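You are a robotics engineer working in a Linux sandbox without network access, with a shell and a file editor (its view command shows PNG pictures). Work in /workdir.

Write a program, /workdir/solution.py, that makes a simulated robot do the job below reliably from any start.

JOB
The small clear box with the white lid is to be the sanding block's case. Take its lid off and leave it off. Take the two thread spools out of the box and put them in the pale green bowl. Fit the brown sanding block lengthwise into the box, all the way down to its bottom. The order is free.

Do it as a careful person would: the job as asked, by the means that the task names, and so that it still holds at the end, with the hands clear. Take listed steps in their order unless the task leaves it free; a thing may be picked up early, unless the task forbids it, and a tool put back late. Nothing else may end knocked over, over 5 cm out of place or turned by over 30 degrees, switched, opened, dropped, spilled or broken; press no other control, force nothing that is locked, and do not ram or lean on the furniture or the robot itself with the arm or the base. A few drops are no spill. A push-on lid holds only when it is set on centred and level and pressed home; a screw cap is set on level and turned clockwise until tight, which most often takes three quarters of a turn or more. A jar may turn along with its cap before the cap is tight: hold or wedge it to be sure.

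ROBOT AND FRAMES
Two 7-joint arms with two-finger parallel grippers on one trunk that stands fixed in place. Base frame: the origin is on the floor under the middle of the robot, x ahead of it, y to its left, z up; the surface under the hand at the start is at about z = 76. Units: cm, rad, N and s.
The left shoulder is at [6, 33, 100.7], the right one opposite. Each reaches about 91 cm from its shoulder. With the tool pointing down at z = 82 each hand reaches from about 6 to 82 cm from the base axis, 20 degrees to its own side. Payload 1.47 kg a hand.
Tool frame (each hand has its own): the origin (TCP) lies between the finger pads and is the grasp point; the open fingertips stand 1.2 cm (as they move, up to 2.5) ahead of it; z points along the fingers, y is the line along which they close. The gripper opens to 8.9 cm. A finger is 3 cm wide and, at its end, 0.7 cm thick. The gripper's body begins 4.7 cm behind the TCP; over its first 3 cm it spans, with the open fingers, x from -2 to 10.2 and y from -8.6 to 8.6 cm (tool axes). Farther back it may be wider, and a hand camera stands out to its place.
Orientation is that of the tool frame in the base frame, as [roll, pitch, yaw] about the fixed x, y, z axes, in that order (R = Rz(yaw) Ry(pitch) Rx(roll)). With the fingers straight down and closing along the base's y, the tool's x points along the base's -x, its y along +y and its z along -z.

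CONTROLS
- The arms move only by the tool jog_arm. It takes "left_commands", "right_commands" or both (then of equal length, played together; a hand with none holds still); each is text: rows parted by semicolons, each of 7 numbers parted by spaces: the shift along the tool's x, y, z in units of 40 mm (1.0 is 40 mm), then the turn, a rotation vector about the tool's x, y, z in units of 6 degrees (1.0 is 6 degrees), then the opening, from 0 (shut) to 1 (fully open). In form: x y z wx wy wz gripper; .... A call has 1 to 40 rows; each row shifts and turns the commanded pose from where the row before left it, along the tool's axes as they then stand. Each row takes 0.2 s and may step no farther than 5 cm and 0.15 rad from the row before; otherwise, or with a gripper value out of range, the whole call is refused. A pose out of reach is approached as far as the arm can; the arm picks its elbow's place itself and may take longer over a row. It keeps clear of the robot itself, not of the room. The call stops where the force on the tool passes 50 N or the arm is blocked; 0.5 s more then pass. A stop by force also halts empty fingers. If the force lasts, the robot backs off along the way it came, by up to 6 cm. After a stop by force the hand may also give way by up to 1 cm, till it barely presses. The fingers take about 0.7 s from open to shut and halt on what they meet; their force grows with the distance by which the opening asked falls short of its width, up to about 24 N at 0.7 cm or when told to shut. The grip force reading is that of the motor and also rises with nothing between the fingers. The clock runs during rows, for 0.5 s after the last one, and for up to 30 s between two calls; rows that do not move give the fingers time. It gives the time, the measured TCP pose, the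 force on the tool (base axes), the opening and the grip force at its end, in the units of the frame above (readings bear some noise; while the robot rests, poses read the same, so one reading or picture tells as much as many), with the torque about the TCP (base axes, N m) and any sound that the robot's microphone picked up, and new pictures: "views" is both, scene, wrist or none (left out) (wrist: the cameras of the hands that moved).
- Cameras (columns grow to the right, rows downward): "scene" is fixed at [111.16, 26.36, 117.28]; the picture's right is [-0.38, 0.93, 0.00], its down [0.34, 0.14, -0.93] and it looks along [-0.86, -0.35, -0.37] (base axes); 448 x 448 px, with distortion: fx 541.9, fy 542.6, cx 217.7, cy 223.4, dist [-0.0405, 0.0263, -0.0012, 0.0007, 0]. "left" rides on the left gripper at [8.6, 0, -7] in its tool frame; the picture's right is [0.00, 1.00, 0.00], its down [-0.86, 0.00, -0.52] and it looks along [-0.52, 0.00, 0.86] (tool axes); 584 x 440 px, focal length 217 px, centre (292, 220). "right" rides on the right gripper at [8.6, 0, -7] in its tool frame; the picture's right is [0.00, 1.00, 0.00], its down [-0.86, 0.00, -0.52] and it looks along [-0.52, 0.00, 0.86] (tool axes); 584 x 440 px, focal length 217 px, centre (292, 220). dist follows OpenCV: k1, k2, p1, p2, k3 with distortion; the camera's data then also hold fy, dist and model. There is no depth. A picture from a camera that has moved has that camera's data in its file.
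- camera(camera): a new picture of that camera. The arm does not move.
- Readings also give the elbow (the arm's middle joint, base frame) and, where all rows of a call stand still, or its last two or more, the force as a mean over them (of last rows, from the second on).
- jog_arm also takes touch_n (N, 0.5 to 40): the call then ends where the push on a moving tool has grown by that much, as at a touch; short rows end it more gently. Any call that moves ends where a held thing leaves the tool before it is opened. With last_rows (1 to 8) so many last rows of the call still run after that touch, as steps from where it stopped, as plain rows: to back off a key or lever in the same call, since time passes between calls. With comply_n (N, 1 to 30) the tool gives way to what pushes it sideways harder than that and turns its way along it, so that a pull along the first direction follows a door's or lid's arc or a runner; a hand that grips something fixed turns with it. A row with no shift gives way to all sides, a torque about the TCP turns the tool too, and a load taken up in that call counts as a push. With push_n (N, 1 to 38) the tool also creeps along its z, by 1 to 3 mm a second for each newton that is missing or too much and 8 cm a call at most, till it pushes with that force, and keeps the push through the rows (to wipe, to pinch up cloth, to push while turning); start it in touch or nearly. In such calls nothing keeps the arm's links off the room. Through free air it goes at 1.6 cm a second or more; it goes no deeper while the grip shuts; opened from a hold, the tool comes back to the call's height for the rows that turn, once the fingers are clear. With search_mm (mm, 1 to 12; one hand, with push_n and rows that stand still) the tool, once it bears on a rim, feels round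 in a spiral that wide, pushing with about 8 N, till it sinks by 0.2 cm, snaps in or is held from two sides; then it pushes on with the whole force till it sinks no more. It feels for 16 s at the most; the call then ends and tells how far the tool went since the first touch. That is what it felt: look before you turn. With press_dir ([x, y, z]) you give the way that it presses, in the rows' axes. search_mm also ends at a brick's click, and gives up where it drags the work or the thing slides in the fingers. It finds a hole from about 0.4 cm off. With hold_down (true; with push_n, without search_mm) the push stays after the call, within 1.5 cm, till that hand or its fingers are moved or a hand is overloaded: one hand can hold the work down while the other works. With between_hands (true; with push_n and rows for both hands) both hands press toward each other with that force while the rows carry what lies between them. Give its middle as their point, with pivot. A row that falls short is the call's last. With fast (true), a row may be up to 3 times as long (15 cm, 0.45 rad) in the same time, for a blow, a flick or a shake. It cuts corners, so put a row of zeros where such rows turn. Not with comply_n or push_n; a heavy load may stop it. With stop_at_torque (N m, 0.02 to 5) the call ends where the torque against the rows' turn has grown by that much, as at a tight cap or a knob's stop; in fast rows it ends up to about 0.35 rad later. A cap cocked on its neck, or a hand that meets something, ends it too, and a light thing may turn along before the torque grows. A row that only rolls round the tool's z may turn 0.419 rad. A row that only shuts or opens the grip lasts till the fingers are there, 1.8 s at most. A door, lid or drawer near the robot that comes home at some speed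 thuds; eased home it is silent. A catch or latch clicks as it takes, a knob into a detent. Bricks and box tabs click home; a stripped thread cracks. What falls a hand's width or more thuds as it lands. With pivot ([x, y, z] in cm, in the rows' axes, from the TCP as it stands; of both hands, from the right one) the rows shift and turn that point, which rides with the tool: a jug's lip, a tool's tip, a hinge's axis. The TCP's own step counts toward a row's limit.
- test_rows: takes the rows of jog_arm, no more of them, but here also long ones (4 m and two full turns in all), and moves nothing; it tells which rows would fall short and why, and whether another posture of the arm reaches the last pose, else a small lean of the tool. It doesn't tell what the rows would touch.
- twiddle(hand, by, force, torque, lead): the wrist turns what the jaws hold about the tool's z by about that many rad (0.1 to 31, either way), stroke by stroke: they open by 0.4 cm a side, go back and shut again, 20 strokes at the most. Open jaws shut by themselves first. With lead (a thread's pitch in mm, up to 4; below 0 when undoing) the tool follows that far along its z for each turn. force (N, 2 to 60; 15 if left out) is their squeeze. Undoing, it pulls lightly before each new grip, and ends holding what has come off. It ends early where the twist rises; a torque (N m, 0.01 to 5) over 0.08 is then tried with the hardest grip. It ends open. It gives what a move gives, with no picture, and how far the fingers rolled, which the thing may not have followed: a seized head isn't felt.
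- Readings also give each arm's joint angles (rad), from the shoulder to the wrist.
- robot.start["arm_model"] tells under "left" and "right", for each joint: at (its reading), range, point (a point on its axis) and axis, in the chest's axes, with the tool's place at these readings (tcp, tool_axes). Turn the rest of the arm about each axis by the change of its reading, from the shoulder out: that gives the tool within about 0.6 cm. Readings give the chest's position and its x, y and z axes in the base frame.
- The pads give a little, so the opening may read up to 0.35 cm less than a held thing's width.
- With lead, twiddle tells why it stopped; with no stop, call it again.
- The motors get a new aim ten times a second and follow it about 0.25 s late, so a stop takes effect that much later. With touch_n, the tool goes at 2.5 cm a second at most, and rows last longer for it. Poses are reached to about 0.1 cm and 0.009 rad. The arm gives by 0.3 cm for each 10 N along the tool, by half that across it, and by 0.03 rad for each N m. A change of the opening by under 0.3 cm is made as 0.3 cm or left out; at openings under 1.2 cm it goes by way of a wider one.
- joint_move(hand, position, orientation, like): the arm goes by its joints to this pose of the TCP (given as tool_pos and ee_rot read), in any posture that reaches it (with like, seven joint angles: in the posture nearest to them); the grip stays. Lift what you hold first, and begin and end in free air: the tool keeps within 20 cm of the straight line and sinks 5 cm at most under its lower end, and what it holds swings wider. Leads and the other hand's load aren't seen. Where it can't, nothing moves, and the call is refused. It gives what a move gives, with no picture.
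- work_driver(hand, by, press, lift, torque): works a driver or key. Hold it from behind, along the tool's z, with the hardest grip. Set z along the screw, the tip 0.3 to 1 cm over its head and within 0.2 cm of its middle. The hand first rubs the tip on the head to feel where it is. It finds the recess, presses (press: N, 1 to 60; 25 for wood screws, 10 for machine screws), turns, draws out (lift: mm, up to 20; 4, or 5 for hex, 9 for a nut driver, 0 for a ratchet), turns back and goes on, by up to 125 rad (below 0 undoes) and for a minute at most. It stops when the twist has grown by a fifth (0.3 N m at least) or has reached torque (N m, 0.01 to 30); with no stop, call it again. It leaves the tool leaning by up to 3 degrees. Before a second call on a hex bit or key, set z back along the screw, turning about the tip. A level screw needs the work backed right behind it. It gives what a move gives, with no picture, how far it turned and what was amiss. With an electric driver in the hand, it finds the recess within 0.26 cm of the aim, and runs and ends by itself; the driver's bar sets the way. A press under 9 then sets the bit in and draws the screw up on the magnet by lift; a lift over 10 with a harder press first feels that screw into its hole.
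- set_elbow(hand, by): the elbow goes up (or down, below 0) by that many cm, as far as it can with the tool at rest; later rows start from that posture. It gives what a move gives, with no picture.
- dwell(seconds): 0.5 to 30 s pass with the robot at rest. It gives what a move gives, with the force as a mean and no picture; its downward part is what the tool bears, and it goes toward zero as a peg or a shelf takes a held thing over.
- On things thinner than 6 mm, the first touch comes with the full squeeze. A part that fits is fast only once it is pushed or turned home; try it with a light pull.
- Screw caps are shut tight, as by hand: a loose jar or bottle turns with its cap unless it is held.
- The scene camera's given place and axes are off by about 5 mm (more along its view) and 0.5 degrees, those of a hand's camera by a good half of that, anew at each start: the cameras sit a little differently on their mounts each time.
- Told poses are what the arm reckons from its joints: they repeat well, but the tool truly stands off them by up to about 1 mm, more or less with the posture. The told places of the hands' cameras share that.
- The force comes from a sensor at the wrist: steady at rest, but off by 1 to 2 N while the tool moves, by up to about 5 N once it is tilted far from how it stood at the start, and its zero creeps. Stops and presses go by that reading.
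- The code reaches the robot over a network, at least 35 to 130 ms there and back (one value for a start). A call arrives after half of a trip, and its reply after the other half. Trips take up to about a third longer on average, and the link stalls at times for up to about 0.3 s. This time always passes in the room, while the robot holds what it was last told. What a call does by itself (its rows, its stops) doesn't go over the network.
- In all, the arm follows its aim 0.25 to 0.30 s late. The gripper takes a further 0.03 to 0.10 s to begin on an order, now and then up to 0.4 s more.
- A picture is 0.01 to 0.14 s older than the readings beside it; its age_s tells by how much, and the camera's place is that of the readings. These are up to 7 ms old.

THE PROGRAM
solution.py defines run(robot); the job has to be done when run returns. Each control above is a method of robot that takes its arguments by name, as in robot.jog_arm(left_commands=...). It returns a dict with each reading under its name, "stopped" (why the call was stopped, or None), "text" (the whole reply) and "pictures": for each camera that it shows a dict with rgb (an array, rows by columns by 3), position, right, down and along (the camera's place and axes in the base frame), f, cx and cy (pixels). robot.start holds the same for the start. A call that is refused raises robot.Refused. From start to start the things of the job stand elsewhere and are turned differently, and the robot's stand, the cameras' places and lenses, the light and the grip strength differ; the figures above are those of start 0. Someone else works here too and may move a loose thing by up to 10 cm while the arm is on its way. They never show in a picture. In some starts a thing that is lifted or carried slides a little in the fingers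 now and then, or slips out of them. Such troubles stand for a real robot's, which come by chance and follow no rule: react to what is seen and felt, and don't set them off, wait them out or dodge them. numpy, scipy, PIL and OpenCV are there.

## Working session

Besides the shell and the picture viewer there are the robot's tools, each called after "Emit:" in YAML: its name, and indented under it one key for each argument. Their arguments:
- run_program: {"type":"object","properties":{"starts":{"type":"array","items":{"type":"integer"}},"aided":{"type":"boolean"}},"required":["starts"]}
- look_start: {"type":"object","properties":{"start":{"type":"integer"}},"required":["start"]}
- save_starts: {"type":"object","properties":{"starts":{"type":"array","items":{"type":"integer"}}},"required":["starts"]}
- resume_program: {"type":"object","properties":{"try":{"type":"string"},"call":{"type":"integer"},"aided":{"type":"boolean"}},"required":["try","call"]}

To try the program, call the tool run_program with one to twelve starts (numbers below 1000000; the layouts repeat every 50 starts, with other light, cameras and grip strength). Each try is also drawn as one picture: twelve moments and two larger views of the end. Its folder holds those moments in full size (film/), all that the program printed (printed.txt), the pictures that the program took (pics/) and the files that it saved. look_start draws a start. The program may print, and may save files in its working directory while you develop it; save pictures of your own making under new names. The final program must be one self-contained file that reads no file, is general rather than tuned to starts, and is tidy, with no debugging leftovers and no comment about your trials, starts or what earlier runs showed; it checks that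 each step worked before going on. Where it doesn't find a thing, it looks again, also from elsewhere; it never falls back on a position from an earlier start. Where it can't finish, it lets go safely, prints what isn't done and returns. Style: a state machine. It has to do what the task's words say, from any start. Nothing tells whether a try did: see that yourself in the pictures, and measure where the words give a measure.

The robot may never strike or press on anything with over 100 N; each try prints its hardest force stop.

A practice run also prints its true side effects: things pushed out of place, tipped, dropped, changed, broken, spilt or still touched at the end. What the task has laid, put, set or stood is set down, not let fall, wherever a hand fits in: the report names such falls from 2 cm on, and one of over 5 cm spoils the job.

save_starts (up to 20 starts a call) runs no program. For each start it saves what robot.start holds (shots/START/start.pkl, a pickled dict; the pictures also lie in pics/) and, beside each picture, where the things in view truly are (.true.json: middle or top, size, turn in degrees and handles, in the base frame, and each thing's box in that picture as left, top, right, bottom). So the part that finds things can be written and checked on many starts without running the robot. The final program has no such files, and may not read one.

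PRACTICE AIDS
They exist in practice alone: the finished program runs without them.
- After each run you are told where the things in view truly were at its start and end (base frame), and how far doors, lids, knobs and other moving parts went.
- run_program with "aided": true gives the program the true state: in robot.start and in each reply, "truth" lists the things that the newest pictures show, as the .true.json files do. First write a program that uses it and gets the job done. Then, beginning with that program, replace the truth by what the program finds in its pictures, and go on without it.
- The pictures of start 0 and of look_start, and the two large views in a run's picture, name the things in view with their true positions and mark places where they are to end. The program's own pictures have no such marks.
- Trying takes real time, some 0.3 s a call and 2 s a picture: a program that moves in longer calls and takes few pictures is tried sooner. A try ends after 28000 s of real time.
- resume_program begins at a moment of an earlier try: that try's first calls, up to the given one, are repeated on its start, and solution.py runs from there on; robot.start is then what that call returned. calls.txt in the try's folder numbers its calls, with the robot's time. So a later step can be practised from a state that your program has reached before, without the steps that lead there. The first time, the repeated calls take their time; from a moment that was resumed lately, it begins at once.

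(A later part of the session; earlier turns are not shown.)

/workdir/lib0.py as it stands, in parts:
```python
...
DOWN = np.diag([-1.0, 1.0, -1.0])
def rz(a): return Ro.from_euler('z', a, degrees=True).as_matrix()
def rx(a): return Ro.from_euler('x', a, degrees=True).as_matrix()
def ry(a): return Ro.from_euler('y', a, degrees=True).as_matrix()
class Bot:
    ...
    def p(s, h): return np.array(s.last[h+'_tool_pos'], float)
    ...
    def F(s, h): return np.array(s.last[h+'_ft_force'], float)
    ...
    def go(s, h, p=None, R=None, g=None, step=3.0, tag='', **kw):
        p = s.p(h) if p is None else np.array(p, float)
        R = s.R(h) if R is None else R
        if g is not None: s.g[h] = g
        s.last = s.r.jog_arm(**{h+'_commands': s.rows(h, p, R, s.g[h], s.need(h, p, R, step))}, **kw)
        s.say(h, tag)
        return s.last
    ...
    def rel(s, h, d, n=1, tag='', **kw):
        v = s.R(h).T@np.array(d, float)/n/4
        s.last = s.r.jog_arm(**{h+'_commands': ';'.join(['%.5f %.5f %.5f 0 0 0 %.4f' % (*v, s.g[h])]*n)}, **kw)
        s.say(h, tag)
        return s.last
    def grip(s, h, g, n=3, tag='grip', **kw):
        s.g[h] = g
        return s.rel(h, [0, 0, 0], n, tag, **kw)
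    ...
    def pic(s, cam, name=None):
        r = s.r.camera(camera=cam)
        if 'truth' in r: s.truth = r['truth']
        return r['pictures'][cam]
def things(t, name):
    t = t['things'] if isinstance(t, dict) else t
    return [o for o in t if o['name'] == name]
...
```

```bash
cd /workdir; cat e10.py; cat mont.py pm.py lst.py; cat shots/5/pics/*scene*.true.json | head -150
```

```text
def sh(b, pic=False):
    if pic: b.pic('left'); b.pic('scene')
    print('         ', [(o['name'][:4], o['centre'], o['yaw'], o['tilt'], o['foot_top_z']) for o in b.last['truth'] if o['name'] in ('notions box', 'sanding block')])
def cen(b, n): return np.array(things(b.last['truth'], n)[0]['centre'])
def run(robot):
    b = Bot(robot); h = 'right'; l = 'left'
    b.g[l] = 0
    say = b.say; b.say = lambda *a: None
    FL = rz(180)@DOWN
    x, y = 58, -5.12
    al = 65
    R = rz(-.7)@ry(16-al)@FL
    b.go(l, [x+1, y, 95], R); sh(b)
    d = cen(b, 'sanding block')-b.p(l)
    ca, sa = np.cos(np.radians(al)), np.sin(np.radians(al))
    lead = np.array([-5.5*ca-1.5*sa, 0, -5.5*sa+1.5*ca])
    for z in (81.5, 80.5, 79.5, 78.5, 77.9):
        bx = cen(b, 'notions box')
        b.go(l, np.array([bx[0]-4, bx[1], z])-lead-d, R, step=.5, touch_n=3)
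        out = []
        for i in range(14):
            b.rel(l, [-.33, 0, 0], 2)
            out.append(round((cen(b, 'sanding block')+lead-cen(b, 'notions box'))[0], 2))
            if cen(b, 'notions box')[0] < bx[0]-0.9: break
        print(z, (cen(b, 'sanding block')+lead)[2], np.array(out)); sh(b)
        b.rel(l, [2, 0, 0], 4)
    b.rel(l, [0, 0, 9], 8)
    R = rz(things(b.last['truth'], 'notions box')[0]['yaw'])@ry(15.5)@FL
    bx = cen(b, 'notions box')
    b.go(l, [bx[0]+4.7, bx[1], 89], R)
    for i in range(2):
        b.go(l, b.p(l)+bx+[0, 0, 2.8]-cen(b, 'sanding block'), R, step=.4, touch_n=3); sh(b)
    b.say = say
    b.grip(l, 0.8); sh(b)
    b.rel(l, [0, 0, 2], 4)
    for dx in (0, 3, -3):
        b.go(l, [bx[0]+dx, bx[1], 86], FL, 0.2, step=1, touch_n=4)
        b.go(l, [bx[0]+dx, bx[1], 80], FL, step=.2, touch_n=5); sh(b)
        b.rel(l, [0, 0, 0], 8, push_n=30, tag='push'); sh(b)
        b.rel(l, [0, 0, 3], 4); sh(b)
import pickle,sys,numpy as np,cv2
def mont(ims,cols):
    h=max(i.shape[0] for i in ims);w=max(i.shape[1] for i in ims)
    rows=(len(ims)+cols-1)//cols
    M=np.zeros((rows*h,cols*w,3),np.uint8)
    for k,i in enumerate(ims):
        M[k//cols*h:k//cols*h+i.shape[0],k%cols*w:k%cols*w+i.shape[1]]=i
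    return M
if __name__=='__main__':
    cam=sys.argv[1];a=int(sys.argv[2]);b=int(sys.argv[3])
    ims=[]
    for s in range(a,b):
        im=pickle.load(open(f'shots/{s}/start.pkl','rb'))['pictures'][cam]['rgb'][...,::-1].copy()
        cv2.putText(im,str(s),(5,20),0,0.7,(0,0,255),2);ims.append(im)
    cv2.imwrite(f'v/{cam}_{a}.png',mont(ims,4 if cam=='scene' else 3))
import cv2,glob,sys
from mont import mont
d=sorted(glob.glob('runs/'+sys.argv[1]+'*'))[-1]
f=sorted(x for x in glob.glob(d+'/pics/*.png'))
if len(sys.argv)>2: f=[x for x in f if any(k in x.split('/')[-1] for k in sys.argv[2:])]
ims=[]
for x in f[:12]:
    im=cv2.imread(x);cv2.putText(im,x.split('/')[-1],(5,15),0,0.5,(0,0,255),1);ims.append(im)
print(len(f));cv2.imwrite('v/a.png',mont(ims,3 if len(ims)>4 else 2))
import json,pickle,glob,os,sys
for s in sorted(int(x) for x in os.listdir('shots')):
    d=pickle.load(open(f'shots/{s}/start.pkl','rb'))
    t=json.load(open(f'shots/{s}/pics/000_scene.true.json'))['things']
    print(s,d['left_tool_pos'],d['right_tool_pos'],d['chest position'],d['pictures']['scene']['position'],d['pictures']['scene']['f'],d['pictures']['left']['f'])
    for o in t:
        if o['name'] in('notions box','bead bowl','thread spool','sanding block','lid'):
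            print('    ',o['name'],o['centre'],o.get('size'),o.get('yaw'),o.get('tilt'),o.get('foot_top_z'))
    print('     other',[(o['name'],o['centre'][:2]) for o in t if 'size' in o and o['name'] not in('notions box','bead bowl','thread spool','sanding block','lid')])
{"time_s": 0.0, "things": [{"name": "notions box", "centre": [58.0, -5.0, 79.0], "size": [16.2, 9.0, 6.1], "yaw": 0.0, "tilt": 0, "foot_top_z": [76.0, 82.1], "box": [203, 356, 336, 412]}, {"name": "thread spool", "centre": [55.0, -5.0, 78.5], "size": [2.8, 2.8, 4.3], "yaw": -90.0, "tilt": 0, "foot_top_z": [76.4, 80.7], "box": [234, 364, 257, 381]}, {"name": "bead bowl", "centre": [58.7, 32.6, 78.6], "size": [12.0, 11.7, 5.1], "yaw": -4.0, "tilt": 0, "foot_top_z": [76.0, 81.1], "box": [307, 223, 379, 271]}, {"name": "thread spool", "centre": [61.0, -5.0, 78.5], "size": [2.8, 2.8, 4.3], "yaw": -90.0, "tilt": 0, "foot_top_z": [76.4, 80.7], "box": [282, 375, 307, 393]}, {"name": "sanding block", "centre": [55.3, 13.8, 77.5], "size": [11.0, 6.2, 3.0], "yaw": 75.0, "tilt": 0, "foot_top_z": [76.0, 79.0], "box": [253, 272, 328, 318]}, {"name": "lid", "centre": [58.0, -5.0, 81.9], "size": [17.0, 9.8, 1.7], "yaw": 0.0, "tilt": 0, "foot_top_z": [81.1, 82.8], "box": [193, 304, 351, 382]}, {"name": "spring clamp", "centre": [69.3, 30.5, 76.5], "size": [5.9, 1.3, 1.1], "yaw": -75.0, "tilt": 0, "foot_top_z": [76.0, 77.1], "box": [396, 263, 410, 286]}, {"name": "fifth clamp jaw", "centre": [70.5, 31.1, 76.5], "moves": "turns", "axis": [0.0, 0.0, 1.0], "pivot": [70.0, 30.5, 76.5], "now": -0.0, "shut_open": [0.0, 34.0], "box": [408, 264, 413, 286]}, {"name": "spring clamp", "centre": [71.3, 37.0, 76.5], "size": [5.9, 1.3, 1.1], "yaw": -24.0, "tilt": 0, "foot_top_z": [76.0, 77.1], "box": [401, 254, 438, 268]}, {"name": "fourth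 clamp jaw", "centre": [71.5, 38.3, 76.5], "moves": "turns", "axis": [0.0, 0.0, 1.0], "pivot": [71.7, 37.5, 76.5], "now": -0.0, "shut_open": [0.0, 34.0], "box": [409, 250, 438, 267]}]}
```

```bash
cd /workdir; ls start0 start0/pics runs/013_start5 runs/013_start5/film; cat start0/pics/000_scene.json | head -40; tail -30 runs/013_start5/printed.txt
```

```text
runs/013_start5:
calls.txt
film
film.png
pics
printed.txt
solution.py

runs/013_start5/film:
00_106s.png
01_112s.png
02_118s.png
03_131s.png
04_139s.png
05_147s.png
06_155s.png
07_164s.png
08_174s.png
09_195s.png
10_207s.png
11_210s.png

start0:
pics

start0/pics:
000_left.json
000_left.png
000_right.json
000_right.png
000_scene.json
000_scene.png
{"position": [111.16, 26.36, 117.28], "right": [-0.378, 0.9258, 0.0], "down": [0.3421, 0.1397, -0.9292], "along": [-0.8603, -0.3512, -0.3696], "f": 541.9, "cx": 217.7, "cy": 223.4, "fy": 542.6, "dist": [-0.0405, 0.0263, -0.0012, 0.0007, 0], "model": "radial", "age_s": 0.121}78.5 78.44923456390947 [-4.38 -4.68 -4.98 -5.38 -5.58 -5.58 -5.58 -5.68]
          [('noti', [53.5, -5.0, 79.0], -2.0, 0, [76.0, 82.1]), ('sand', [51.5, -5.0, 82.8], -1.0, 64, [77.2, 88.4])]
77.9 77.74923456390947 [-4.38 -4.78 -5.08 -5.38 -5.48 -5.48 -5.48 -5.48]
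          [('noti', [52.3, -5.0, 79.0], -2.0, 0, [76.0, 82.1]), ('sand', [50.5, -4.9, 82.1], -1.0, 64, [76.5, 87.7])]
          [('noti', [52.3, -5.0, 79.0], -2.0, 0, [76.0, 82.1]), ('sand', [52.2, -5.0, 81.8], -2.0, 0, [80.2, 83.3])]
          [('noti', [52.3, -5.0, 79.0], -2.0, 0, [76.0, 82.1]), ('sand', [52.4, -5.0, 81.7], -2.0, 0, [80.2, 83.3])]
 177.0 l grip       [57.15 -5.18 84.48] F [ 0.8 -0.5  0. ] T [ 0.08  0.13 -0.01] gap 7.14 0.1 
          [('noti', [52.3, -5.0, 79.0], -2.0, 0, [76.0, 82.1]), ('sand', [52.2, -5.0, 78.7], -2.0, 8, [76.4, 81.0])]
 178.4 l            [57.13 -5.14 86.47] F [ 0.6 -0.4  0.1] T [0.06 0.08 0.  ] gap 7.14 0.1 
 181.0 l            [52.29 -4.98 85.93] F [0.7 0.  0.3] T [-0.01  0.1   0.01] gap 1.83 0.0 
 185.2 l            [52.28 -5.09 82.91] F [0.4 0.3 0.5] T [-0.02  0.11  0.01] gap 1.83 0.1 {'stopped': 'stopped in row 19 (left hand): the force on the tool changed by as much as was asked; the '}
          [('noti', [52.3, -5.0, 79.0], -2.0, 0, [76.0, 82.1]), ('sand', [52.3, -5.0, 78.6], -2.0, 8, [76.4, 80.9])]
 187.4 l push       [52.54 -5.33 82.64] F [-4.5  5.7 29.3] T [ 0.22 -0.24  0.08] gap 1.87 3.3 
          [('noti', [52.6, -5.3, 79.0], -1.0, 0, [76.0, 82.1]), ('sand', [52.5, -5.3, 78.5], -1.0, 6, [76.4, 80.6])]
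 188.7 l            [52.41 -5.13 82.73] F [ 0.2 -0.6  1.2] T [-0.03  0.07 -0.01] gap 1.72 0.0 {'stopped': 'stopped in row 3 (left hand): the held thing left the tool; the commanded pose is now the '}
          [('noti', [52.5, -5.1, 79.0], -2.0, 0, [76.0, 82.1]), ('sand', [52.4, -5.1, 78.5], -2.0, 7, [76.4, 80.6])]
 191.1 l            [55.29 -4.98 85.94] F [ 0.3  0.1 -0.1] T [-0.02  0.05  0.  ] gap 1.72 0.1 
 195.2 l            [55.34 -5.12 83.11] F [0.5 0.7 1.1] T [-0.03  0.11  0.  ] gap 1.72 0.0 {'stopped': 'stopped in row 18 (left hand): the force on the tool changed by as much as was asked; the '}
          [('noti', [52.6, -5.2, 79.0], -2.0, 0, [76.0, 82.1]), ('sand', [52.5, -5.2, 78.6], -2.0, 7, [76.4, 80.7])]
 197.4 l push       [55.63 -5.35 82.78] F [-4.6  5.  28.5] T [ 0.15 -0.23  0.11] gap 1.87 3.2 
          [('noti', [52.8, -5.4, 79.0], -2.0, 0, [76.0, 82.1]), ('sand', [52.8, -5.4, 78.4], -2.0, 5, [76.4, 80.5])]
 198.8 l            [55.53 -5.17 82.91] F [0.  0.  0.9] T [-0.07  0.07 -0.01] gap 1.72 0.1 {'stopped': 'stopped in row 3 (left hand): the held thing left the tool; the commanded pose is now the '}
          [('noti', [52.7, -5.3, 79.0], -2.0, 0, [76.0, 82.1]), ('sand', [52.7, -5.3, 78.5], -2.0, 6, [76.4, 80.5])]
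 202.2 l            [49.35 -4.99 85.97] F [0.6 0.2 0.1] T [-0.02  0.1   0.01] gap 1.72 0.0 
 207.0 l            [49.3  -5.1  82.38] F [0.5 0.6 1.1] T [-0.03  0.08  0.01] gap 1.72 0.1 {'stopped': 'stopped in row 21 (left hand): the force on the tool changed by as much as was asked; the '}
          [('noti', [52.7, -5.4, 79.0], -2.0, 0, [76.0, 82.1]), ('sand', [52.7, -5.3, 78.5], -2.0, 6, [76.4, 80.6])]
 209.2 l push       [49.41 -5.44 82.23] F [-5.8  6.2 31.1] T [ 0.35 -0.25  0.16] gap 1.87 3.3 
          [('noti', [52.9, -5.5, 79.0], -2.0, 0, [76.0, 82.1]), ('sand', [52.8, -5.5, 78.5], -2.0, 6, [76.4, 80.6])]
 210.4 l            [49.36 -5.   83.43] F [ 0.7  0.3 -0.3] T [-0.05  0.11  0.  ] gap 1.72 0.0 {'stopped': 'stopped in row 4 (left hand): the held thing left the tool; the commanded pose is now the '}
          [('noti', [52.8, -5.4, 79.0], -2.0, 0, [76.0, 82.1]), ('sand', [52.7, -5.4, 78.5], -2.0, 7, [76.4, 80.7])]
```

View /workdir/runs/013_start5/film.png

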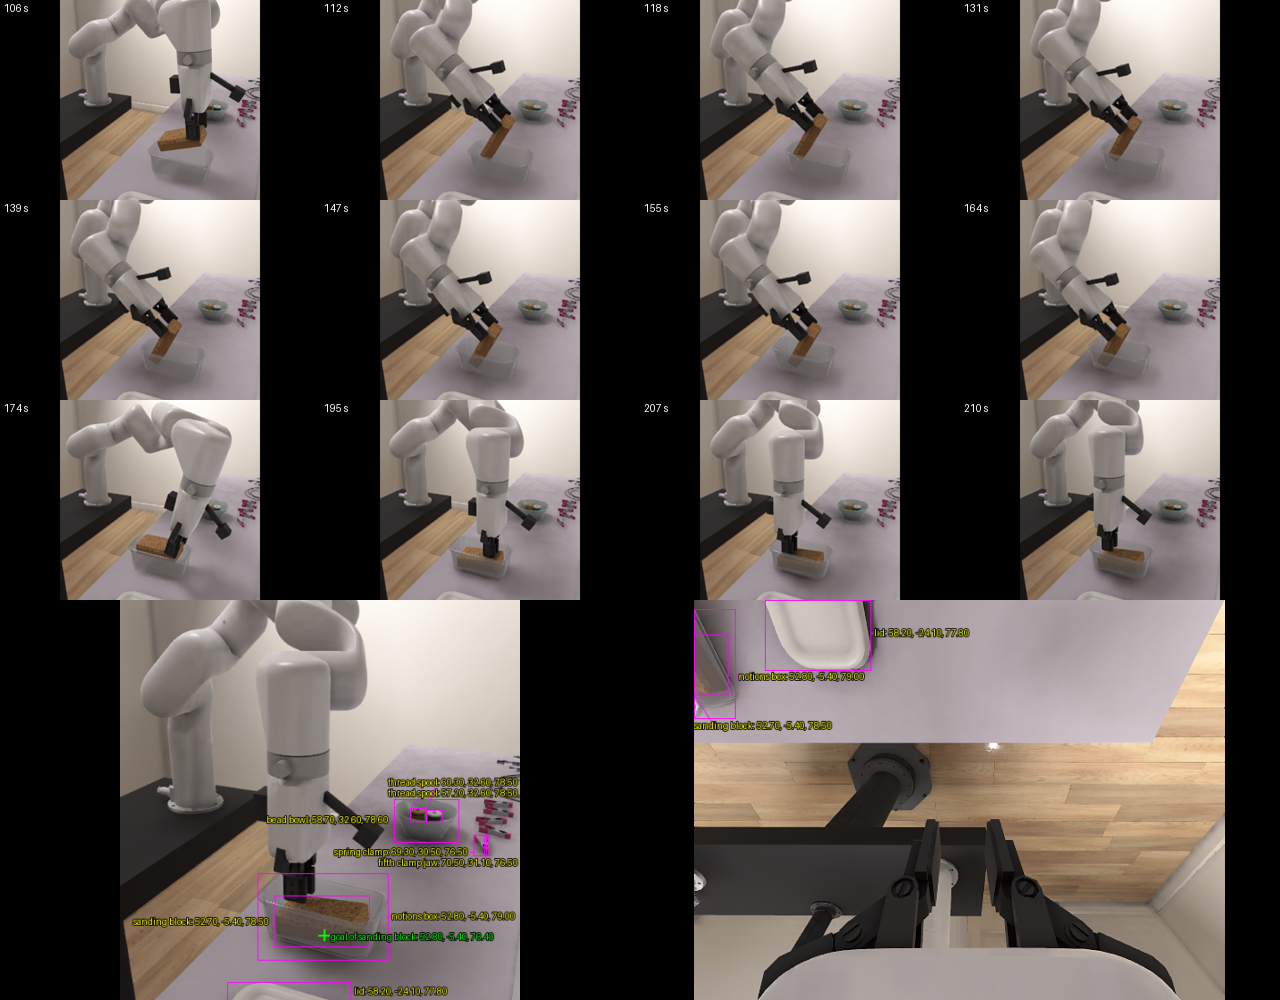

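```bash
cd /workdir; cat > e11.py <<'EOF'
def sh(b, tag=''):
    print('     ', tag, round(b.last['clock']), [(o['name'][:4], o['centre'], o['yaw'], o['tilt'], o['foot_top_z']) for o in b.last['truth'] if o['name'] in ('notions box', 'sanding block')], b.p('left')[2], b.F('left')[2])
def cen(b, n): return np.array(things(b.last['truth'], n)[0]['centre'])
def run(robot):
    b = Bot(robot); h = 'right'; l = 'left'
    b.g[l] = 0
    say = b.say; b.say = lambda *a: None
    FL = rz(180)@DOWN
    b.pic(l); b.rel(l,[0,0,0])
    R = rz(things(b.last['truth'], 'notions box')[0]['yaw'])@ry(10)@FL
    bx = cen(b, 'notions box')
    b.go(l, [bx[0]+4.7, bx[1], 89], R)
    for i in range(2):
        b.go(l, b.p(l)+bx+[0, 0, 2.4]-cen(b, 'sanding block'), R, step=.4, touch_n=3); sh(b)
    b.grip(l, 0.8); sh(b)
    b.rel(l, [0, 0, 2], 4)
    b.go(l, [bx[0]+3.5, bx[1], 86], FL, 0.0, step=1, touch_n=4)
    b.go(l, [bx[0]+3.5, bx[1], 80], FL, step=.2, touch_n=5); sh(b)
    for f in (10, 20, 30, 38, 38, 38):
        b.rel(l, [0, 0, 0], 25, push_n=f, hold_down=True); sh(b, f)
    for k in range(3):
        b.last = robot.jog_arm(left_commands=';'.join(['0 0 0 0 0 %.2f 0' % w for w in [.5, .5, -.5, -.5, -.5, -.5, .5, .5]*4]), push_n=38, hold_down=True); sh(b, 'wig')
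    b.rel(l, [0, 0, 3], 4); sh(b, 'off')
    b.rel(l, [0, 0, 3], 4); sh(b, 'off')
    for k in range(4):
        b.last = robot.dwell(seconds=5); sh(b)
    b.rel(l, [0, 0, 6], 4)
    b.pic(l); b.pic('scene')
    b.go(h, [bx[0], bx[1]-16, 84], rx(55)@rz(90)@FL, 1); b.pic(h)
EOF
cat lib0.py e11.py > solution.py
```

```text
(no output)
```

Emit:
resume_program:
  try: "011_start5"
  call: 59
  aided: true

```text
start 5: the program ran to its end; ended at 205 s after 29 calls; force stops 0; side effects: none; picture: runs/014_start5/film.png
truly, at the start (base frame, cm): notions box middle [58.0, -5.0, 79.0], turned 0.0 degrees; thread spool middle [55.0, -5.0, 78.5], turned -90.0 degrees; bead bowl middle [58.7, 32.6, 78.6], turned -4.0 degrees; thread spool middle [61.0, -5.0, 78.5], turned -90.0 degrees; sanding block middle [55.3, 13.8, 77.5], turned 75.0 degrees; lid middle [58.0, -5.0, 81.9], turned 0.0 degrees; spring clamp middle [69.3, 30.5, 76.5], turned -75.0 degrees; fifth clamp jaw middle [70.5, 31.1, 76.5], turned to -0.0 degrees (shut 0.0, open 34.0); spring clamp middle [71.3, 37.0, 76.5], turned -24.0 degrees; fourth clamp jaw middle [71.5, 38.3, 76.5], turned to -0.0 degrees (shut 0.0, open 34.0)
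truly, at the end (base frame, cm): notions box middle [57.5, -5.1, 79.0], turned -1.0 degrees; thread spool middle [57.2, 32.6, 78.5], turned -90.0 degrees; bead bowl middle [58.7, 32.6, 78.6], turned -4.0 degrees; thread spool middle [60.3, 32.6, 78.5], turned -91.0 degrees; sanding block middle [57.6, -5.1, 78.5], turned -1.0 degrees; lid middle [58.2, -24.1, 77.8], turned 0.0 degrees; glue stick middle [77.3, -24.9, 77.4], slid to 0.0 (shut 0.0, open 6.0); clear ruler middle [92.3, -14.7, 76.3], turned -85.0 degrees; spring clamp middle [69.3, 30.5, 76.5], turned -75.0 degrees; fifth clamp jaw middle [70.5, 31.1, 76.5], turned to -0.0 degrees (shut 0.0, open 34.0); craft mat middle [98.3, 15.2, 76.1], turned -90.0 degrees
truly, parts that move: fifth clamp jaw turns from 0 (shut) to 34 (open) degrees: -0 at the start, -0 to -0 on the way, -0 at the end; fourth clamp jaw turns from 0 (shut) to 34 (open) degrees: -0 at the start, -0 to -0 on the way, -0 at the end; glue stick slides from 0 (shut) to 60 (open) mm: 0 at the start, 0 to 0 on the way, 0 at the end
       111 [('noti', [58.0, -5.1, 79.0], -1.0, 0, [76.0, 82.1]), ('sand', [57.9, -5.1, 81.6], -2.0, 6, [79.5, 83.6])] 84.75 -0.4
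       112 [('noti', [58.0, -5.2, 79.0], -1.0, 0, [76.0, 82.1]), ('sand', [57.9, -5.1, 81.4], -1.0, 6, [79.3, 83.4])] 84.54 -0.2
       113 [('noti', [57.9, -5.2, 79.0], -1.0, 0, [76.0, 82.1]), ('sand', [58.0, -5.1, 78.8], 0.0, 7, [76.5, 81.0])] 84.51 0.2
       120 [('noti', [57.9, -5.1, 79.0], -1.0, 0, [76.0, 82.1]), ('sand', [57.9, -5.1, 78.7], -1.0, 8, [76.4, 81.0])] 82.35 1.1
      10 126 [('noti', [57.9, -5.1, 79.0], -1.0, 0, [76.0, 82.1]), ('sand', [58.0, -5.2, 78.6], -1.0, 8, [76.4, 80.9])] 82.31 9.8
      20 131 [('noti', [58.0, -5.3, 79.0], -1.0, 0, [76.0, 82.1]), ('sand', [58.1, -5.3, 78.6], -1.0, 7, [76.4, 80.8])] 82.26 19.6
      30 137 [('noti', [58.1, -5.4, 79.0], -1.0, 0, [76.0, 82.1]), ('sand', [58.2, -5.4, 78.5], -1.0, 7, [76.4, 80.7])] 82.22 29.6
      38 143 [('noti', [58.3, -5.5, 79.0], -1.0, 0, [76.0, 82.1]), ('sand', [58.3, -5.5, 78.5], -1.0, 7, [76.4, 80.6])] 82.22 38.0
      38 148 [('noti', [58.4, -5.6, 79.0], -1.0, 0, [76.0, 82.1]), ('sand', [58.4, -5.6, 78.5], -1.0, 7, [76.4, 80.6])] 82.21 36.9
      38 154 [('noti', [58.4, -5.6, 79.0], -1.0, 0, [76.0, 82.1]), ('sand', [58.5, -5.6, 78.5], -1.0, 6, [76.4, 80.6])] 82.21 37.8
      wig 161 [('noti', [58.4, -5.7, 79.0], -1.0, 0, [76.0, 82.1]), ('sand', [58.5, -5.7, 78.5], -1.0, 6, [76.4, 80.6])] 82.2 37.4
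      wig 168 [('noti', [58.4, -5.7, 79.0], -1.0, 0, [76.0, 82.1]), ('sand', [58.4, -5.7, 78.5], -1.0, 6, [76.4, 80.6])] 82.17 38.5
      wig 175 [('noti', [58.3, -5.7, 79.0], -1.0, 0, [76.0, 82.1]), ('sand', [58.4, -5.7, 78.5], -1.0, 6, [76.4, 80.6])] 82.17 37.5
      off 176 [('noti', [57.6, -5.2, 79.0], -1.0, 0, [76.0, 82.1]), ('sand', [57.7, -5.2, 78.5], -1.0, 7, [76.4, 80.6])] 82.2 5.0
      off 178 [('noti', [57.5, -5.1, 79.0], -1.0, 0, [76.0, 82.1]), ('sand', [57.6, -5.1, 78.5], -1.0, 7, [76.4, 80.7])] 84.84 0.0
       183 [('noti', [57.5, -5.1, 79.0], -1.0, 0, [76.0, 82.1]), ('sand', [57.6, -5.1, 78.5], -1.0, 7, [76.4, 80.7])] 84.86 -0.2
       189 [('noti', [57.5, -5.1, 79.0], -1.0, 0, [76.0, 82.1]), ('sand', [57.6, -5.1, 78.5], -1.0, 7, [76.4, 80.7])] 84.86 -0.3
       194 [('noti', [57.5, -5.1, 79.0], -1.0, 0, [76.0, 82.1]), ('sand', [57.6, -5.1, 78.5], -1.0, 7, [76.4, 80.7])] 84.86 0.0
       200 [('noti', [57.5, -5.1, 79.0], -1.0, 0, [76.0, 82.1]), ('sand', [57.6, -5.1, 78.5], -1.0, 7, [76.4, 80.7])] 84.86 -0.1
```

```bash
cd /workdir; cat > lay.py <<'EOF'
import json,pickle,glob,os,sys,numpy as np
L={}
for s in range(40):
    T={}
    for c in ('scene','left','right'):
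        for o in json.load(open(f'shots/{s}/pics/000_{c}.true.json'))['things']:
            if 'size' in o: T[(o['name'],tuple(o['centre']))]=o
    g=lambda n:[o for k,o in T.items() if k[0]==n]
    d=pickle.load(open(f'shots/{s}/start.pkl','rb'))
    try: L[s]=dict(box=g('lid')[0]['centre'][:2],bowl=g('bead bowl')[0]['centre'][:2],blk=g('sanding block')[0]['centre'][:2],yaw=g('sanding block')[0]['yaw'],chest=d['chest position'],ax=d['chest axes'][0])
    except Exception as e: print(s,'missing',[k[0] for k in T])
if __name__=='__main__':
    SL,SR=np.array([6,33]),np.array([6,-33])
    for s,l in L.items():
        f=lambda p:'%s L%.0f R%.0f'%(p,np.linalg.norm(p-SL),np.linalg.norm(p-SR))
        print(s,'box',f(l['box']),'bowl',f(l['bowl']),'blk',f(l['blk']),l['yaw'],l['chest'][2])
    print(pickle.load(open('shots/0/start.pkl','rb'))['arm_model'])
EOF
python lay.py
```

```text
0 box [58.0, -10.0] L67 R57 bowl [50.2, 15.9] L47 R66 blk [63.9, 9.4] L63 R72 77.0 100.71
1 box [53.0, -10.0] L64 R52 bowl [47.3, 28.4] L42 R74 blk [54.2, 6.2] L55 R62 23.0 100.7
2 box [63.0, -10.0] L71 R61 bowl [53.9, 5.8] L55 R62 blk [61.3, 27.4] L56 R82 -22.0 100.71
3 box [53.0, -10.0] L64 R52 bowl [48.9, 34.8] L43 R80 blk [63.7, 2.2] L65 R68 -50.0 100.7
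4 box [63.0, -10.0] L71 R61 bowl [57.5, 23.5] L52 R76 blk [71.1, 14.9] L68 R81 75.0 100.71
5 box [58.0, -5.0] L64 R59 bowl [58.7, 32.6] L53 R84 blk [55.3, 13.8] L53 R68 75.0 100.71
6 box [58.0, -10.0] L67 R57 bowl [46.7, 12.3] L46 R61 blk [65.9, 6.3] L66 R72 178.0 100.68
7 box [53.0, -15.0] L67 R50 bowl [43.2, 17.9] L40 R63 blk [68.2, 4.3] L69 R73 -85.0 100.71
8 box [63.0, -10.0] L71 R61 bowl [56.6, 5.3] L58 R63 blk [75.6, 6.3] L75 R80 110.0 100.69
9 box [63.0, -10.0] L71 R61 bowl [54.2, 31.5] L48 R81 blk [61.4, 2.0] L63 R66 4.0 100.7
10 box [58.0, -10.0] L67 R57 bowl [50.8, 5.1] L53 R59 blk [67.4, 10.5] L65 R75 148.0 100.71
11 box [53.0, -10.0] L64 R52 bowl [45.8, 19.4] L42 R66 blk [54.5, 4.3] L56 R61 -141.0 100.69
12 box [58.0, -10.0] L67 R57 bowl [54.9, 26.7] L49 R77 blk [65.1, 11.8] L63 R74 -76.0 100.7
13 box [58.0, -5.0] L64 R59 bowl [57.6, 10.5] L56 R67 blk [72.2, 9.5] L70 R79 80.0 100.71
14 box [63.0, -10.0] L71 R61 bowl [60.1, 33.6] L54 R86 blk [67.3, 12.3] L65 R76 171.0 100.7
15 box [58.0, -15.0] L71 R55 bowl [51.2, 24.9] L46 R73 blk [46.6, 1.0] L52 R53 -116.0 100.69
16 box [53.0, -15.0] L67 R50 bowl [43.9, 9.2] L45 R57 blk [61.2, -3.3] L66 R63 91.0 100.7
17 box [58.0, -5.0] L64 R59 bowl [46.8, 32.1] L41 R77 blk [65.5, 19.8] L61 R80 -107.0 100.7
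18 box [53.0, -15.0] L67 R50 bowl [46.1, 18.9] L43 R66 blk [65.7, 9.1] L64 R73 -168.0 100.7
19 box [53.0, -10.0] L64 R52 bowl [41.8, 23.1] L37 R67 blk [61.0, 3.4] L62 R66 -119.0 100.7
20 box [53.0, -15.0] L67 R50 bowl [43.6, 21.8] L39 R66 blk [67.8, -9.1] L75 R66 -81.0 100.69
21 box [58.0, -10.0] L67 R57 bowl [52.4, 23.1] L47 R73 blk [73.0, 6.5] L72 R78 -93.0 100.69
22 box [58.0, -15.0] L71 R55 bowl [54.1, -1.2] L59 R58 blk [66.1, 11.8] L64 R75 -168.0 100.71
23 box [63.0, -10.0] L71 R61 bowl [52.2, 5.1] L54 R60 blk [76.8, 2.0] L77 R79 -95.0 100.7
24 box [58.0, -10.0] L67 R57 bowl [59.5, 26.0] L54 R80 blk [58.0, 0.4] L61 R62 172.0 100.71
25 box [58.0, -15.0] L71 R55 bowl [47.3, 26.4] L42 R72 blk [65.9, 11.2] L64 R74 12.0 100.71
26 box [53.0, -10.0] L64 R52 bowl [51.2, 29.4] L45 R77 blk [61.9, 12.4] L60 R72 134.0 100.71
27 box [58.0, -10.0] L67 R57 bowl [53.3, 19.0] L49 R70 blk [65.6, 2.8] L67 R70 72.0 100.71
28 box [68.0, -20.0] L82 R63 bowl [67.8, 15.3] L64 R78 blk [79.0, -4.4] L82 R78 25.0 100.72
29 box [58.0, -10.0] L67 R57 bowl [49.8, 29.8] L44 R77 blk [53.6, 13.7] L51 R67 149.0 100.69
30 box [58.0, -20.0] L74 R54 bowl [46.4, 15.7] L44 R63 blk [70.2, 7.0] L69 R76 6.0 100.71
31 box [63.0, -15.0] L75 R60 bowl [52.5, 23.3] L48 R73 blk [67.0, -2.5] L71 R68 -114.0 100.69
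32 box [58.0, -10.0] L67 R57 bowl [48.2, 17.3] L45 R66 blk [62.4, 9.0] L61 R70 -98.0 100.7
33 box [58.0, -5.0] L64 R59 bowl [48.5, 30.4] L43 R76 blk [65.3, 7.9] L64 R72 -63.0 100.7
34 box [53.0, -5.0] L60 R55 bowl [51.0, 32.1] L45 R79 blk [67.3, 16.8] L63 R79 102.0 100.71
35 box [63.0, -10.0] L71 R61 bowl [57.4, 7.9] L57 R66 blk [71.0, 9.9] L69 R78 83.0 100.7
36 box [53.0, -15.0] L67 R50 bowl [46.3, 19.8] L42 R66 blk [48.5, -1.6] L55 R53 141.0 100.7
37 box [58.0, -10.0] L67 R57 bowl [68.0, 10.6] L66 R76 blk [58.0, 30.3] L52 R82 -108.0 100.69
38 box [63.0, -10.0] L71 R61 bowl [63.3, 30.6] L57 R86 blk [57.0, 7.2] L57 R65 138.0 100.72
39 box [63.0, -10.0] L71 R61 bowl [57.2, 18.0] L53 R72 blk [75.6, 12.0] L73 R83 165.0 100.69
{'left': {'at': [0.68574, -0.2412, -0.24452, 2.16264, -0.06213, 1.21405, -2.6721], 'range': [[-3.05433, 3.05433], [-2.02458, 2.05949], [-3.05433, 3.05433], [-0.05236, 3.15905], [-3.05433, 3.05433], [-1.65806, 3.10669], [-3.05433, 3.05433]], 'point': [[6.0, 33.0, 0.0], [6.0, 33.0, 0.0], [0.58, 37.43, 28.45], [5.22, 35.28, 29.67], [36.46, 19.96, 24.95], [36.46, 19.96, 24.95], [43.23, 16.52, 15.24]], 'axis': [[0.0, 0.0, -1.0], [0.6333, 0.7739, 0.0], [0.1848, -0.1512, -0.9711], [0.4325, 0.8998, -0.0578], [-0.8355, 0.4241, 0.3495], [0.4528, 0.8916, 0.0004], [0.0001, -0.0006, 1.0]], 'slides': [False, False, False, False, False, False, False], 'tcp': [43.23, 16.53, 0.26], 'tool_axes': [[-1.0, 0.0004, 0.0001], [0.0004, 1.0, 0.0006], [-0.0001, 0.0006, -1.0]]}, 'right': {'at': [1.64462, -0.56828, -1.15052, 2.09597, -0.52849, 1.33448, -2.44433], 'range': [[-3.05433, 3.05433], [-2.02458, 2.05949], [-3.05433, 3.05433], [-0.05236, 3.15905], [-3.05433, 3.05433], [-1.65806, 3.10669], [-3.05433, 3.05433]], 'point': [[6.0, -33.0, 0.0], [6.0, -33.0, 0.0], [7.16, -48.73,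 24.7], [11.81, -46.57, 25.85], [41.07, -27.21, 24.39], [41.07, -27.21, 24.39], [46.9, -22.31, 14.7]], 'axis': [[0.0, 0.0, 1.0], [-0.9973, -0.0737, 0.0], [0.0397, -0.5367, 0.8428], [-0.4635, 0.7374, 0.4913], [0.746, 0.624, -0.2326], [-0.6414, 0.7672, 0.001], [0.0006, 0.0018, -1.0]], 'slides': [False, False, False, False, False, False, False], 'tcp': [46.91, -22.29, -0.28], 'tool_axes': [[-1.0, 0.0009, -0.0006], [0.0009, 1.0, 0.0018], [0.0006, 0.0018, -1.0]]}}
```

```bash
cd /workdir; ls runs/014_start5/pics runs/011_start5/pics; python pm.py 014
```

```text
runs/011_start5/pics:
000_left.json
000_left.png
000_right.json
000_right.png
000_scene.json
000_scene.png
022_scene.json
022_scene.png
056_left.json
056_left.png
058_left.json
058_left.png
060_left.json
060_left.png
062_left.json
062_left.png
067_left.json
067_left.png
069_left.json
069_left.png
072_left.json
072_left.png
075_left.json
075_left.png

runs/014_start5/pics:
077_left.json
077_left.png
078_left.json
078_left.png
112_left.json
112_left.png
113_scene.json
113_scene.png
115_right.json
115_right.png
5
```

View /workdir/v/a.png

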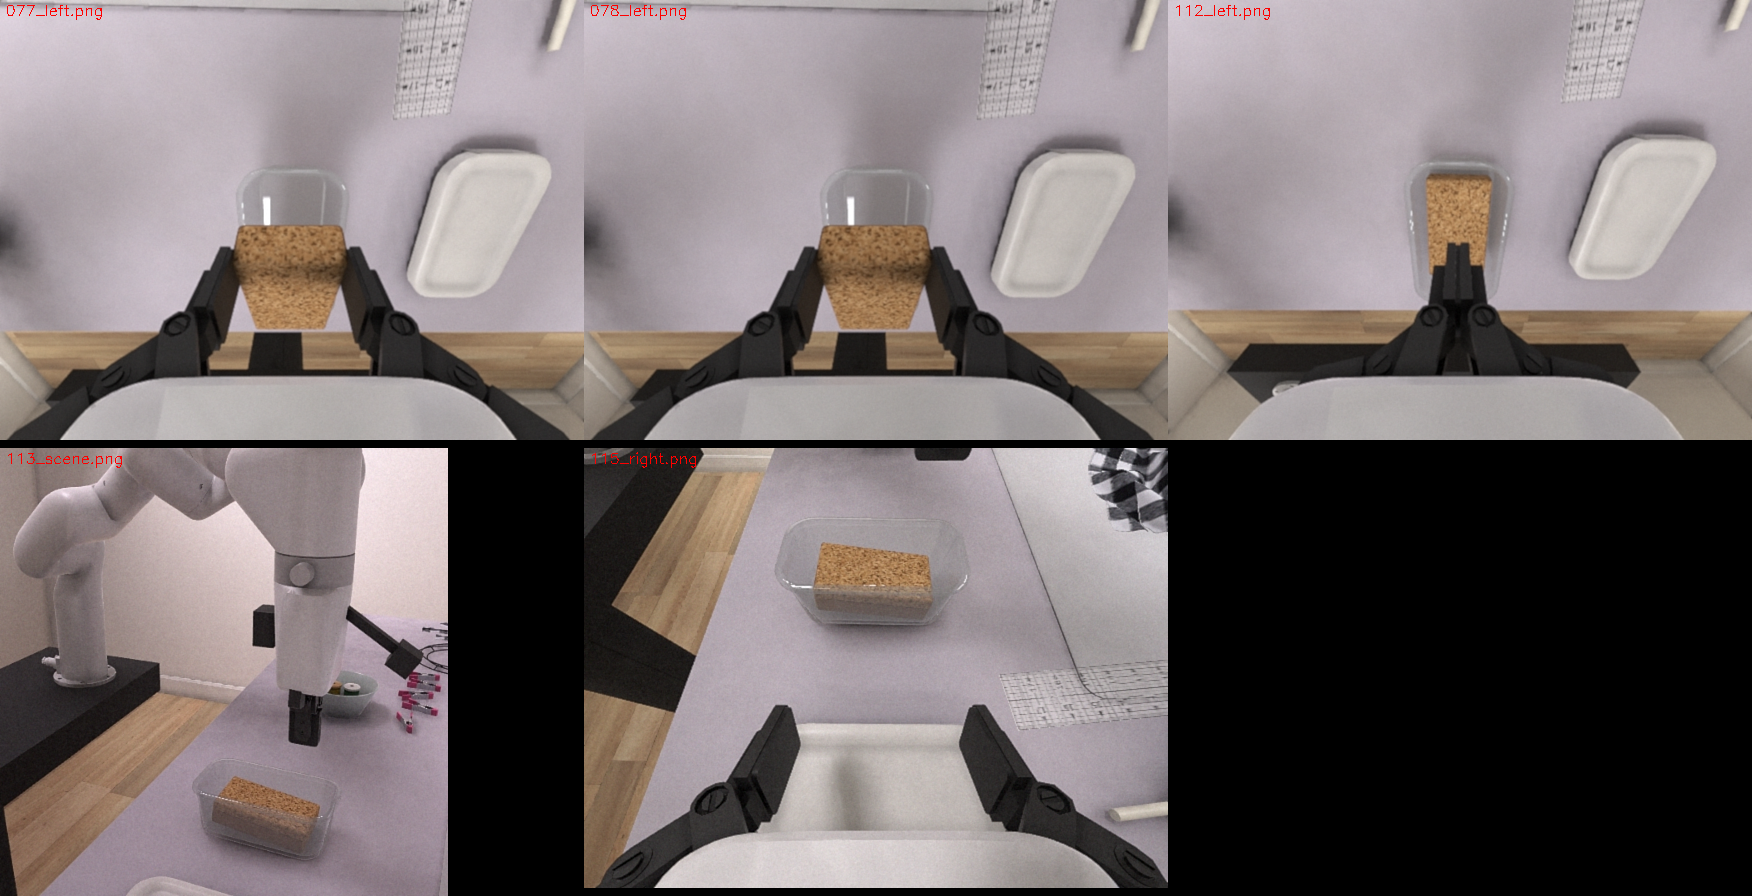

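```bash
cd /workdir; cat > clut.py <<'EOF'
import json,numpy as np,collections,pickle
from lay import L
D=collections.defaultdict(list)
for s in range(40):
    T={}
    for c in ('scene','left','right'):
        for o in json.load(open(f'shots/{s}/pics/000_{c}.true.json'))['things']:
            if 'size' in o: T[(o['name'],tuple(o['centre']))]=o
    for k,o in T.items():
        D[k[0]].append([o['centre'][0]-L[s]['box'][0],o['centre'][1]-L[s]['box'][1],o['foot_top_z'][1],*o['size']])
for k,v in D.items():
    v=np.array(v);print(k,len(v),'dx',v[:,0].min().round(),v[:,0].max().round(),'dy',v[:,1].min().round(),v[:,1].max().round(),'top',v[:,2].max(),v[0,3:])
P=[]
for s in range(40):
    d=pickle.load(open(f'shots/{s}/start.pkl','rb'));P.append([*d['left_tool_pos'],*np.abs(d['left_ee_rot']),*d['right_tool_pos'],*np.abs(d['right_ee_rot']),d['left_joint angles'][6],d['right_joint angles'][6]])
print(np.min(P,0),np.max(P,0)); print(list(d.keys())); print({k:v for k,v in d['pictures']['left'].items() if k!='rgb'})
EOF
python clut.py; tail -5 runs/014_start5/calls.txt | cut -c1-300
```

```text
notions box 40 dx 0.0 0.0 dy 0.0 0.0 top 82.1 [16.2  9.   6.1]
bead bowl 40 dx -12.0 10.0 dy 14.0 45.0 top 81.1 [12.  11.7  5.1]
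thread spool 75 dx -3.0 3.0 dy 0.0 0.0 top 80.7 [2.8 2.8 4.3]
sanding block 40 dx -11.0 15.0 dy 6.0 40.0 top 79.0 [11.   6.2  3. ]
lid 40 dx 0.0 0.0 dy 0.0 0.0 top 82.8 [17.   9.8  1.7]
spring clamp 80 dx 11.0 13.0 dy 36.0 58.0 top 77.1 [5.9 1.3 1.1]
glue gun 1 dx 31.0 31.0 dy -23.0 -23.0 top 78.8 [16.7 14.   2.8]
[ 36.32    6.29   99.68    3.14    0.      3.138  35.97  -33.4    99.65
   3.138   0.      3.138  -2.724  -2.813] [ 4.5700e+01  2.5730e+01  1.1049e+02  3.1420e+00  4.0000e-03  3.1420e+00
  4.7890e+01 -1.3580e+01  1.1067e+02  3.1420e+00  3.0000e-03  3.1420e+00
 -2.4160e+00  2.6700e+00]
['stopped', 'text', 'clock', 'left_tool_pos', 'left_ee_rot', 'left_ft_force', 'left_wrist_torque', 'left_finger_gap', 'left_finger_force', 'left_joint angles', 'left_elbow', 'right_tool_pos', 'right_ee_rot', 'right_ft_force', 'right_wrist_torque', 'right_finger_gap', 'right_finger_force', 'right_joint angles', 'right_elbow', 'chest position', 'chest axes', 'pictures', 'arm_model']
{'position': array([ 34.94,  15.78, 113.05]), 'right': array([-0.0011,  1.    , -0.0018]), 'down': array([0.857 , 0.002 , 0.5152]), 'along': array([ 0.5152, -0.0009, -0.857 ]), 'f': 217.3, 'cx': 292.0, 'cy': 220.0, 'age_s': 0.052}
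84 201.4 s jog_arm
85 201.5 s camera
86 201.5 s camera
87 204.9 s jog_arm
88 205.0 s camera
```

```bash
cd /workdir; python mont.py scene 24 36
```

```text
(no output)
```

View /workdir/v/scene_24.png

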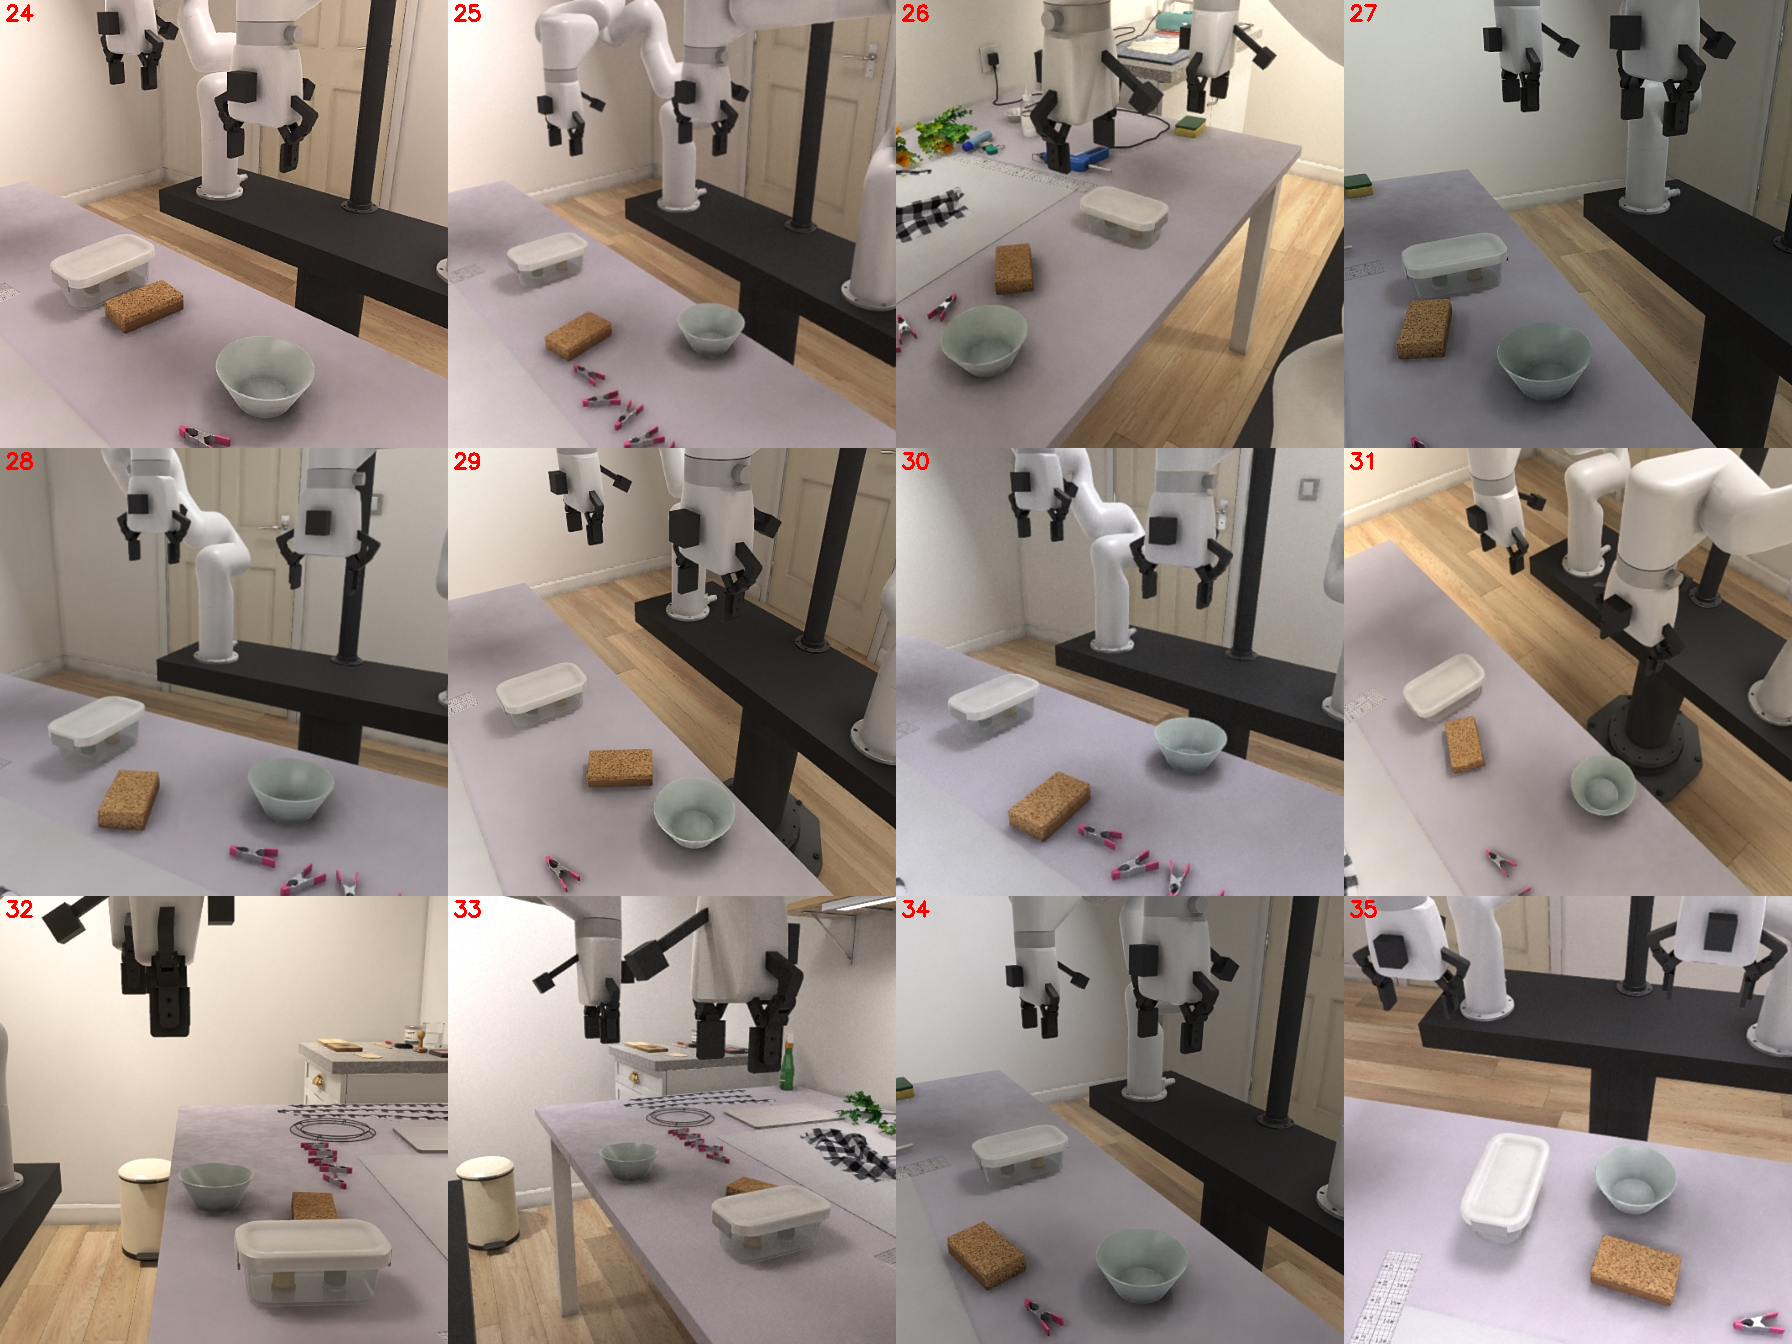

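```bash
cd /workdir; python - <<'EOF'
import pickle,numpy as np
np.set_printoptions(precision=2,suppress=True,linewidth=200)
for s in range(40):
    d=pickle.load(open(f'shots/{s}/start.pkl','rb'));m=d['arm_model']
    if d['right_joint angles'][6]>0 or s<3: print(s,d['right_tool_pos'],np.array(d['right_joint angles']),np.array(m['right']['axis'][6]),np.array(m['right']['point'][6])-m['right']['point'][5],np.array(m['left']['axis'][6]),d['right_elbow'])
EOF
```

```text
0 [46.91, -22.31, 100.43] [ 1.64 -0.57 -1.15  2.1  -0.53  1.33 -2.44] [ 0.  0. -1.] [ 5.83  4.9  -9.69] [ 0. -0.  1.] [11.8, -46.59, 126.52]
1 [36.75, -13.58, 109.58] [ 1.03 -0.41 -0.36  2.05 -0.14  1.49 -2.44] [ 0. -0. -1.] [ 5.78  4.93 -9.71] [-0. -0.  1.] [3.8, -40.2, 129.49]
2 [40.24, -22.83, 110.67] [ 1.38 -0.63 -0.75  2.01 -0.41  1.62 -2.43] [ 0. -0. -1.] [ 5.77  4.96 -9.69] [0. 0. 1.] [6.7, -47.59, 126.6]
20 [42.26, -32.63, 103.57] [-1.14 -0.69  0.86  2.2   0.51  1.46  2.67] [-0.  0. -1.] [ 6.76 -3.46 -9.7 ] [ 0. -0.  1.] [2.79, -16.72, 125.39]
```

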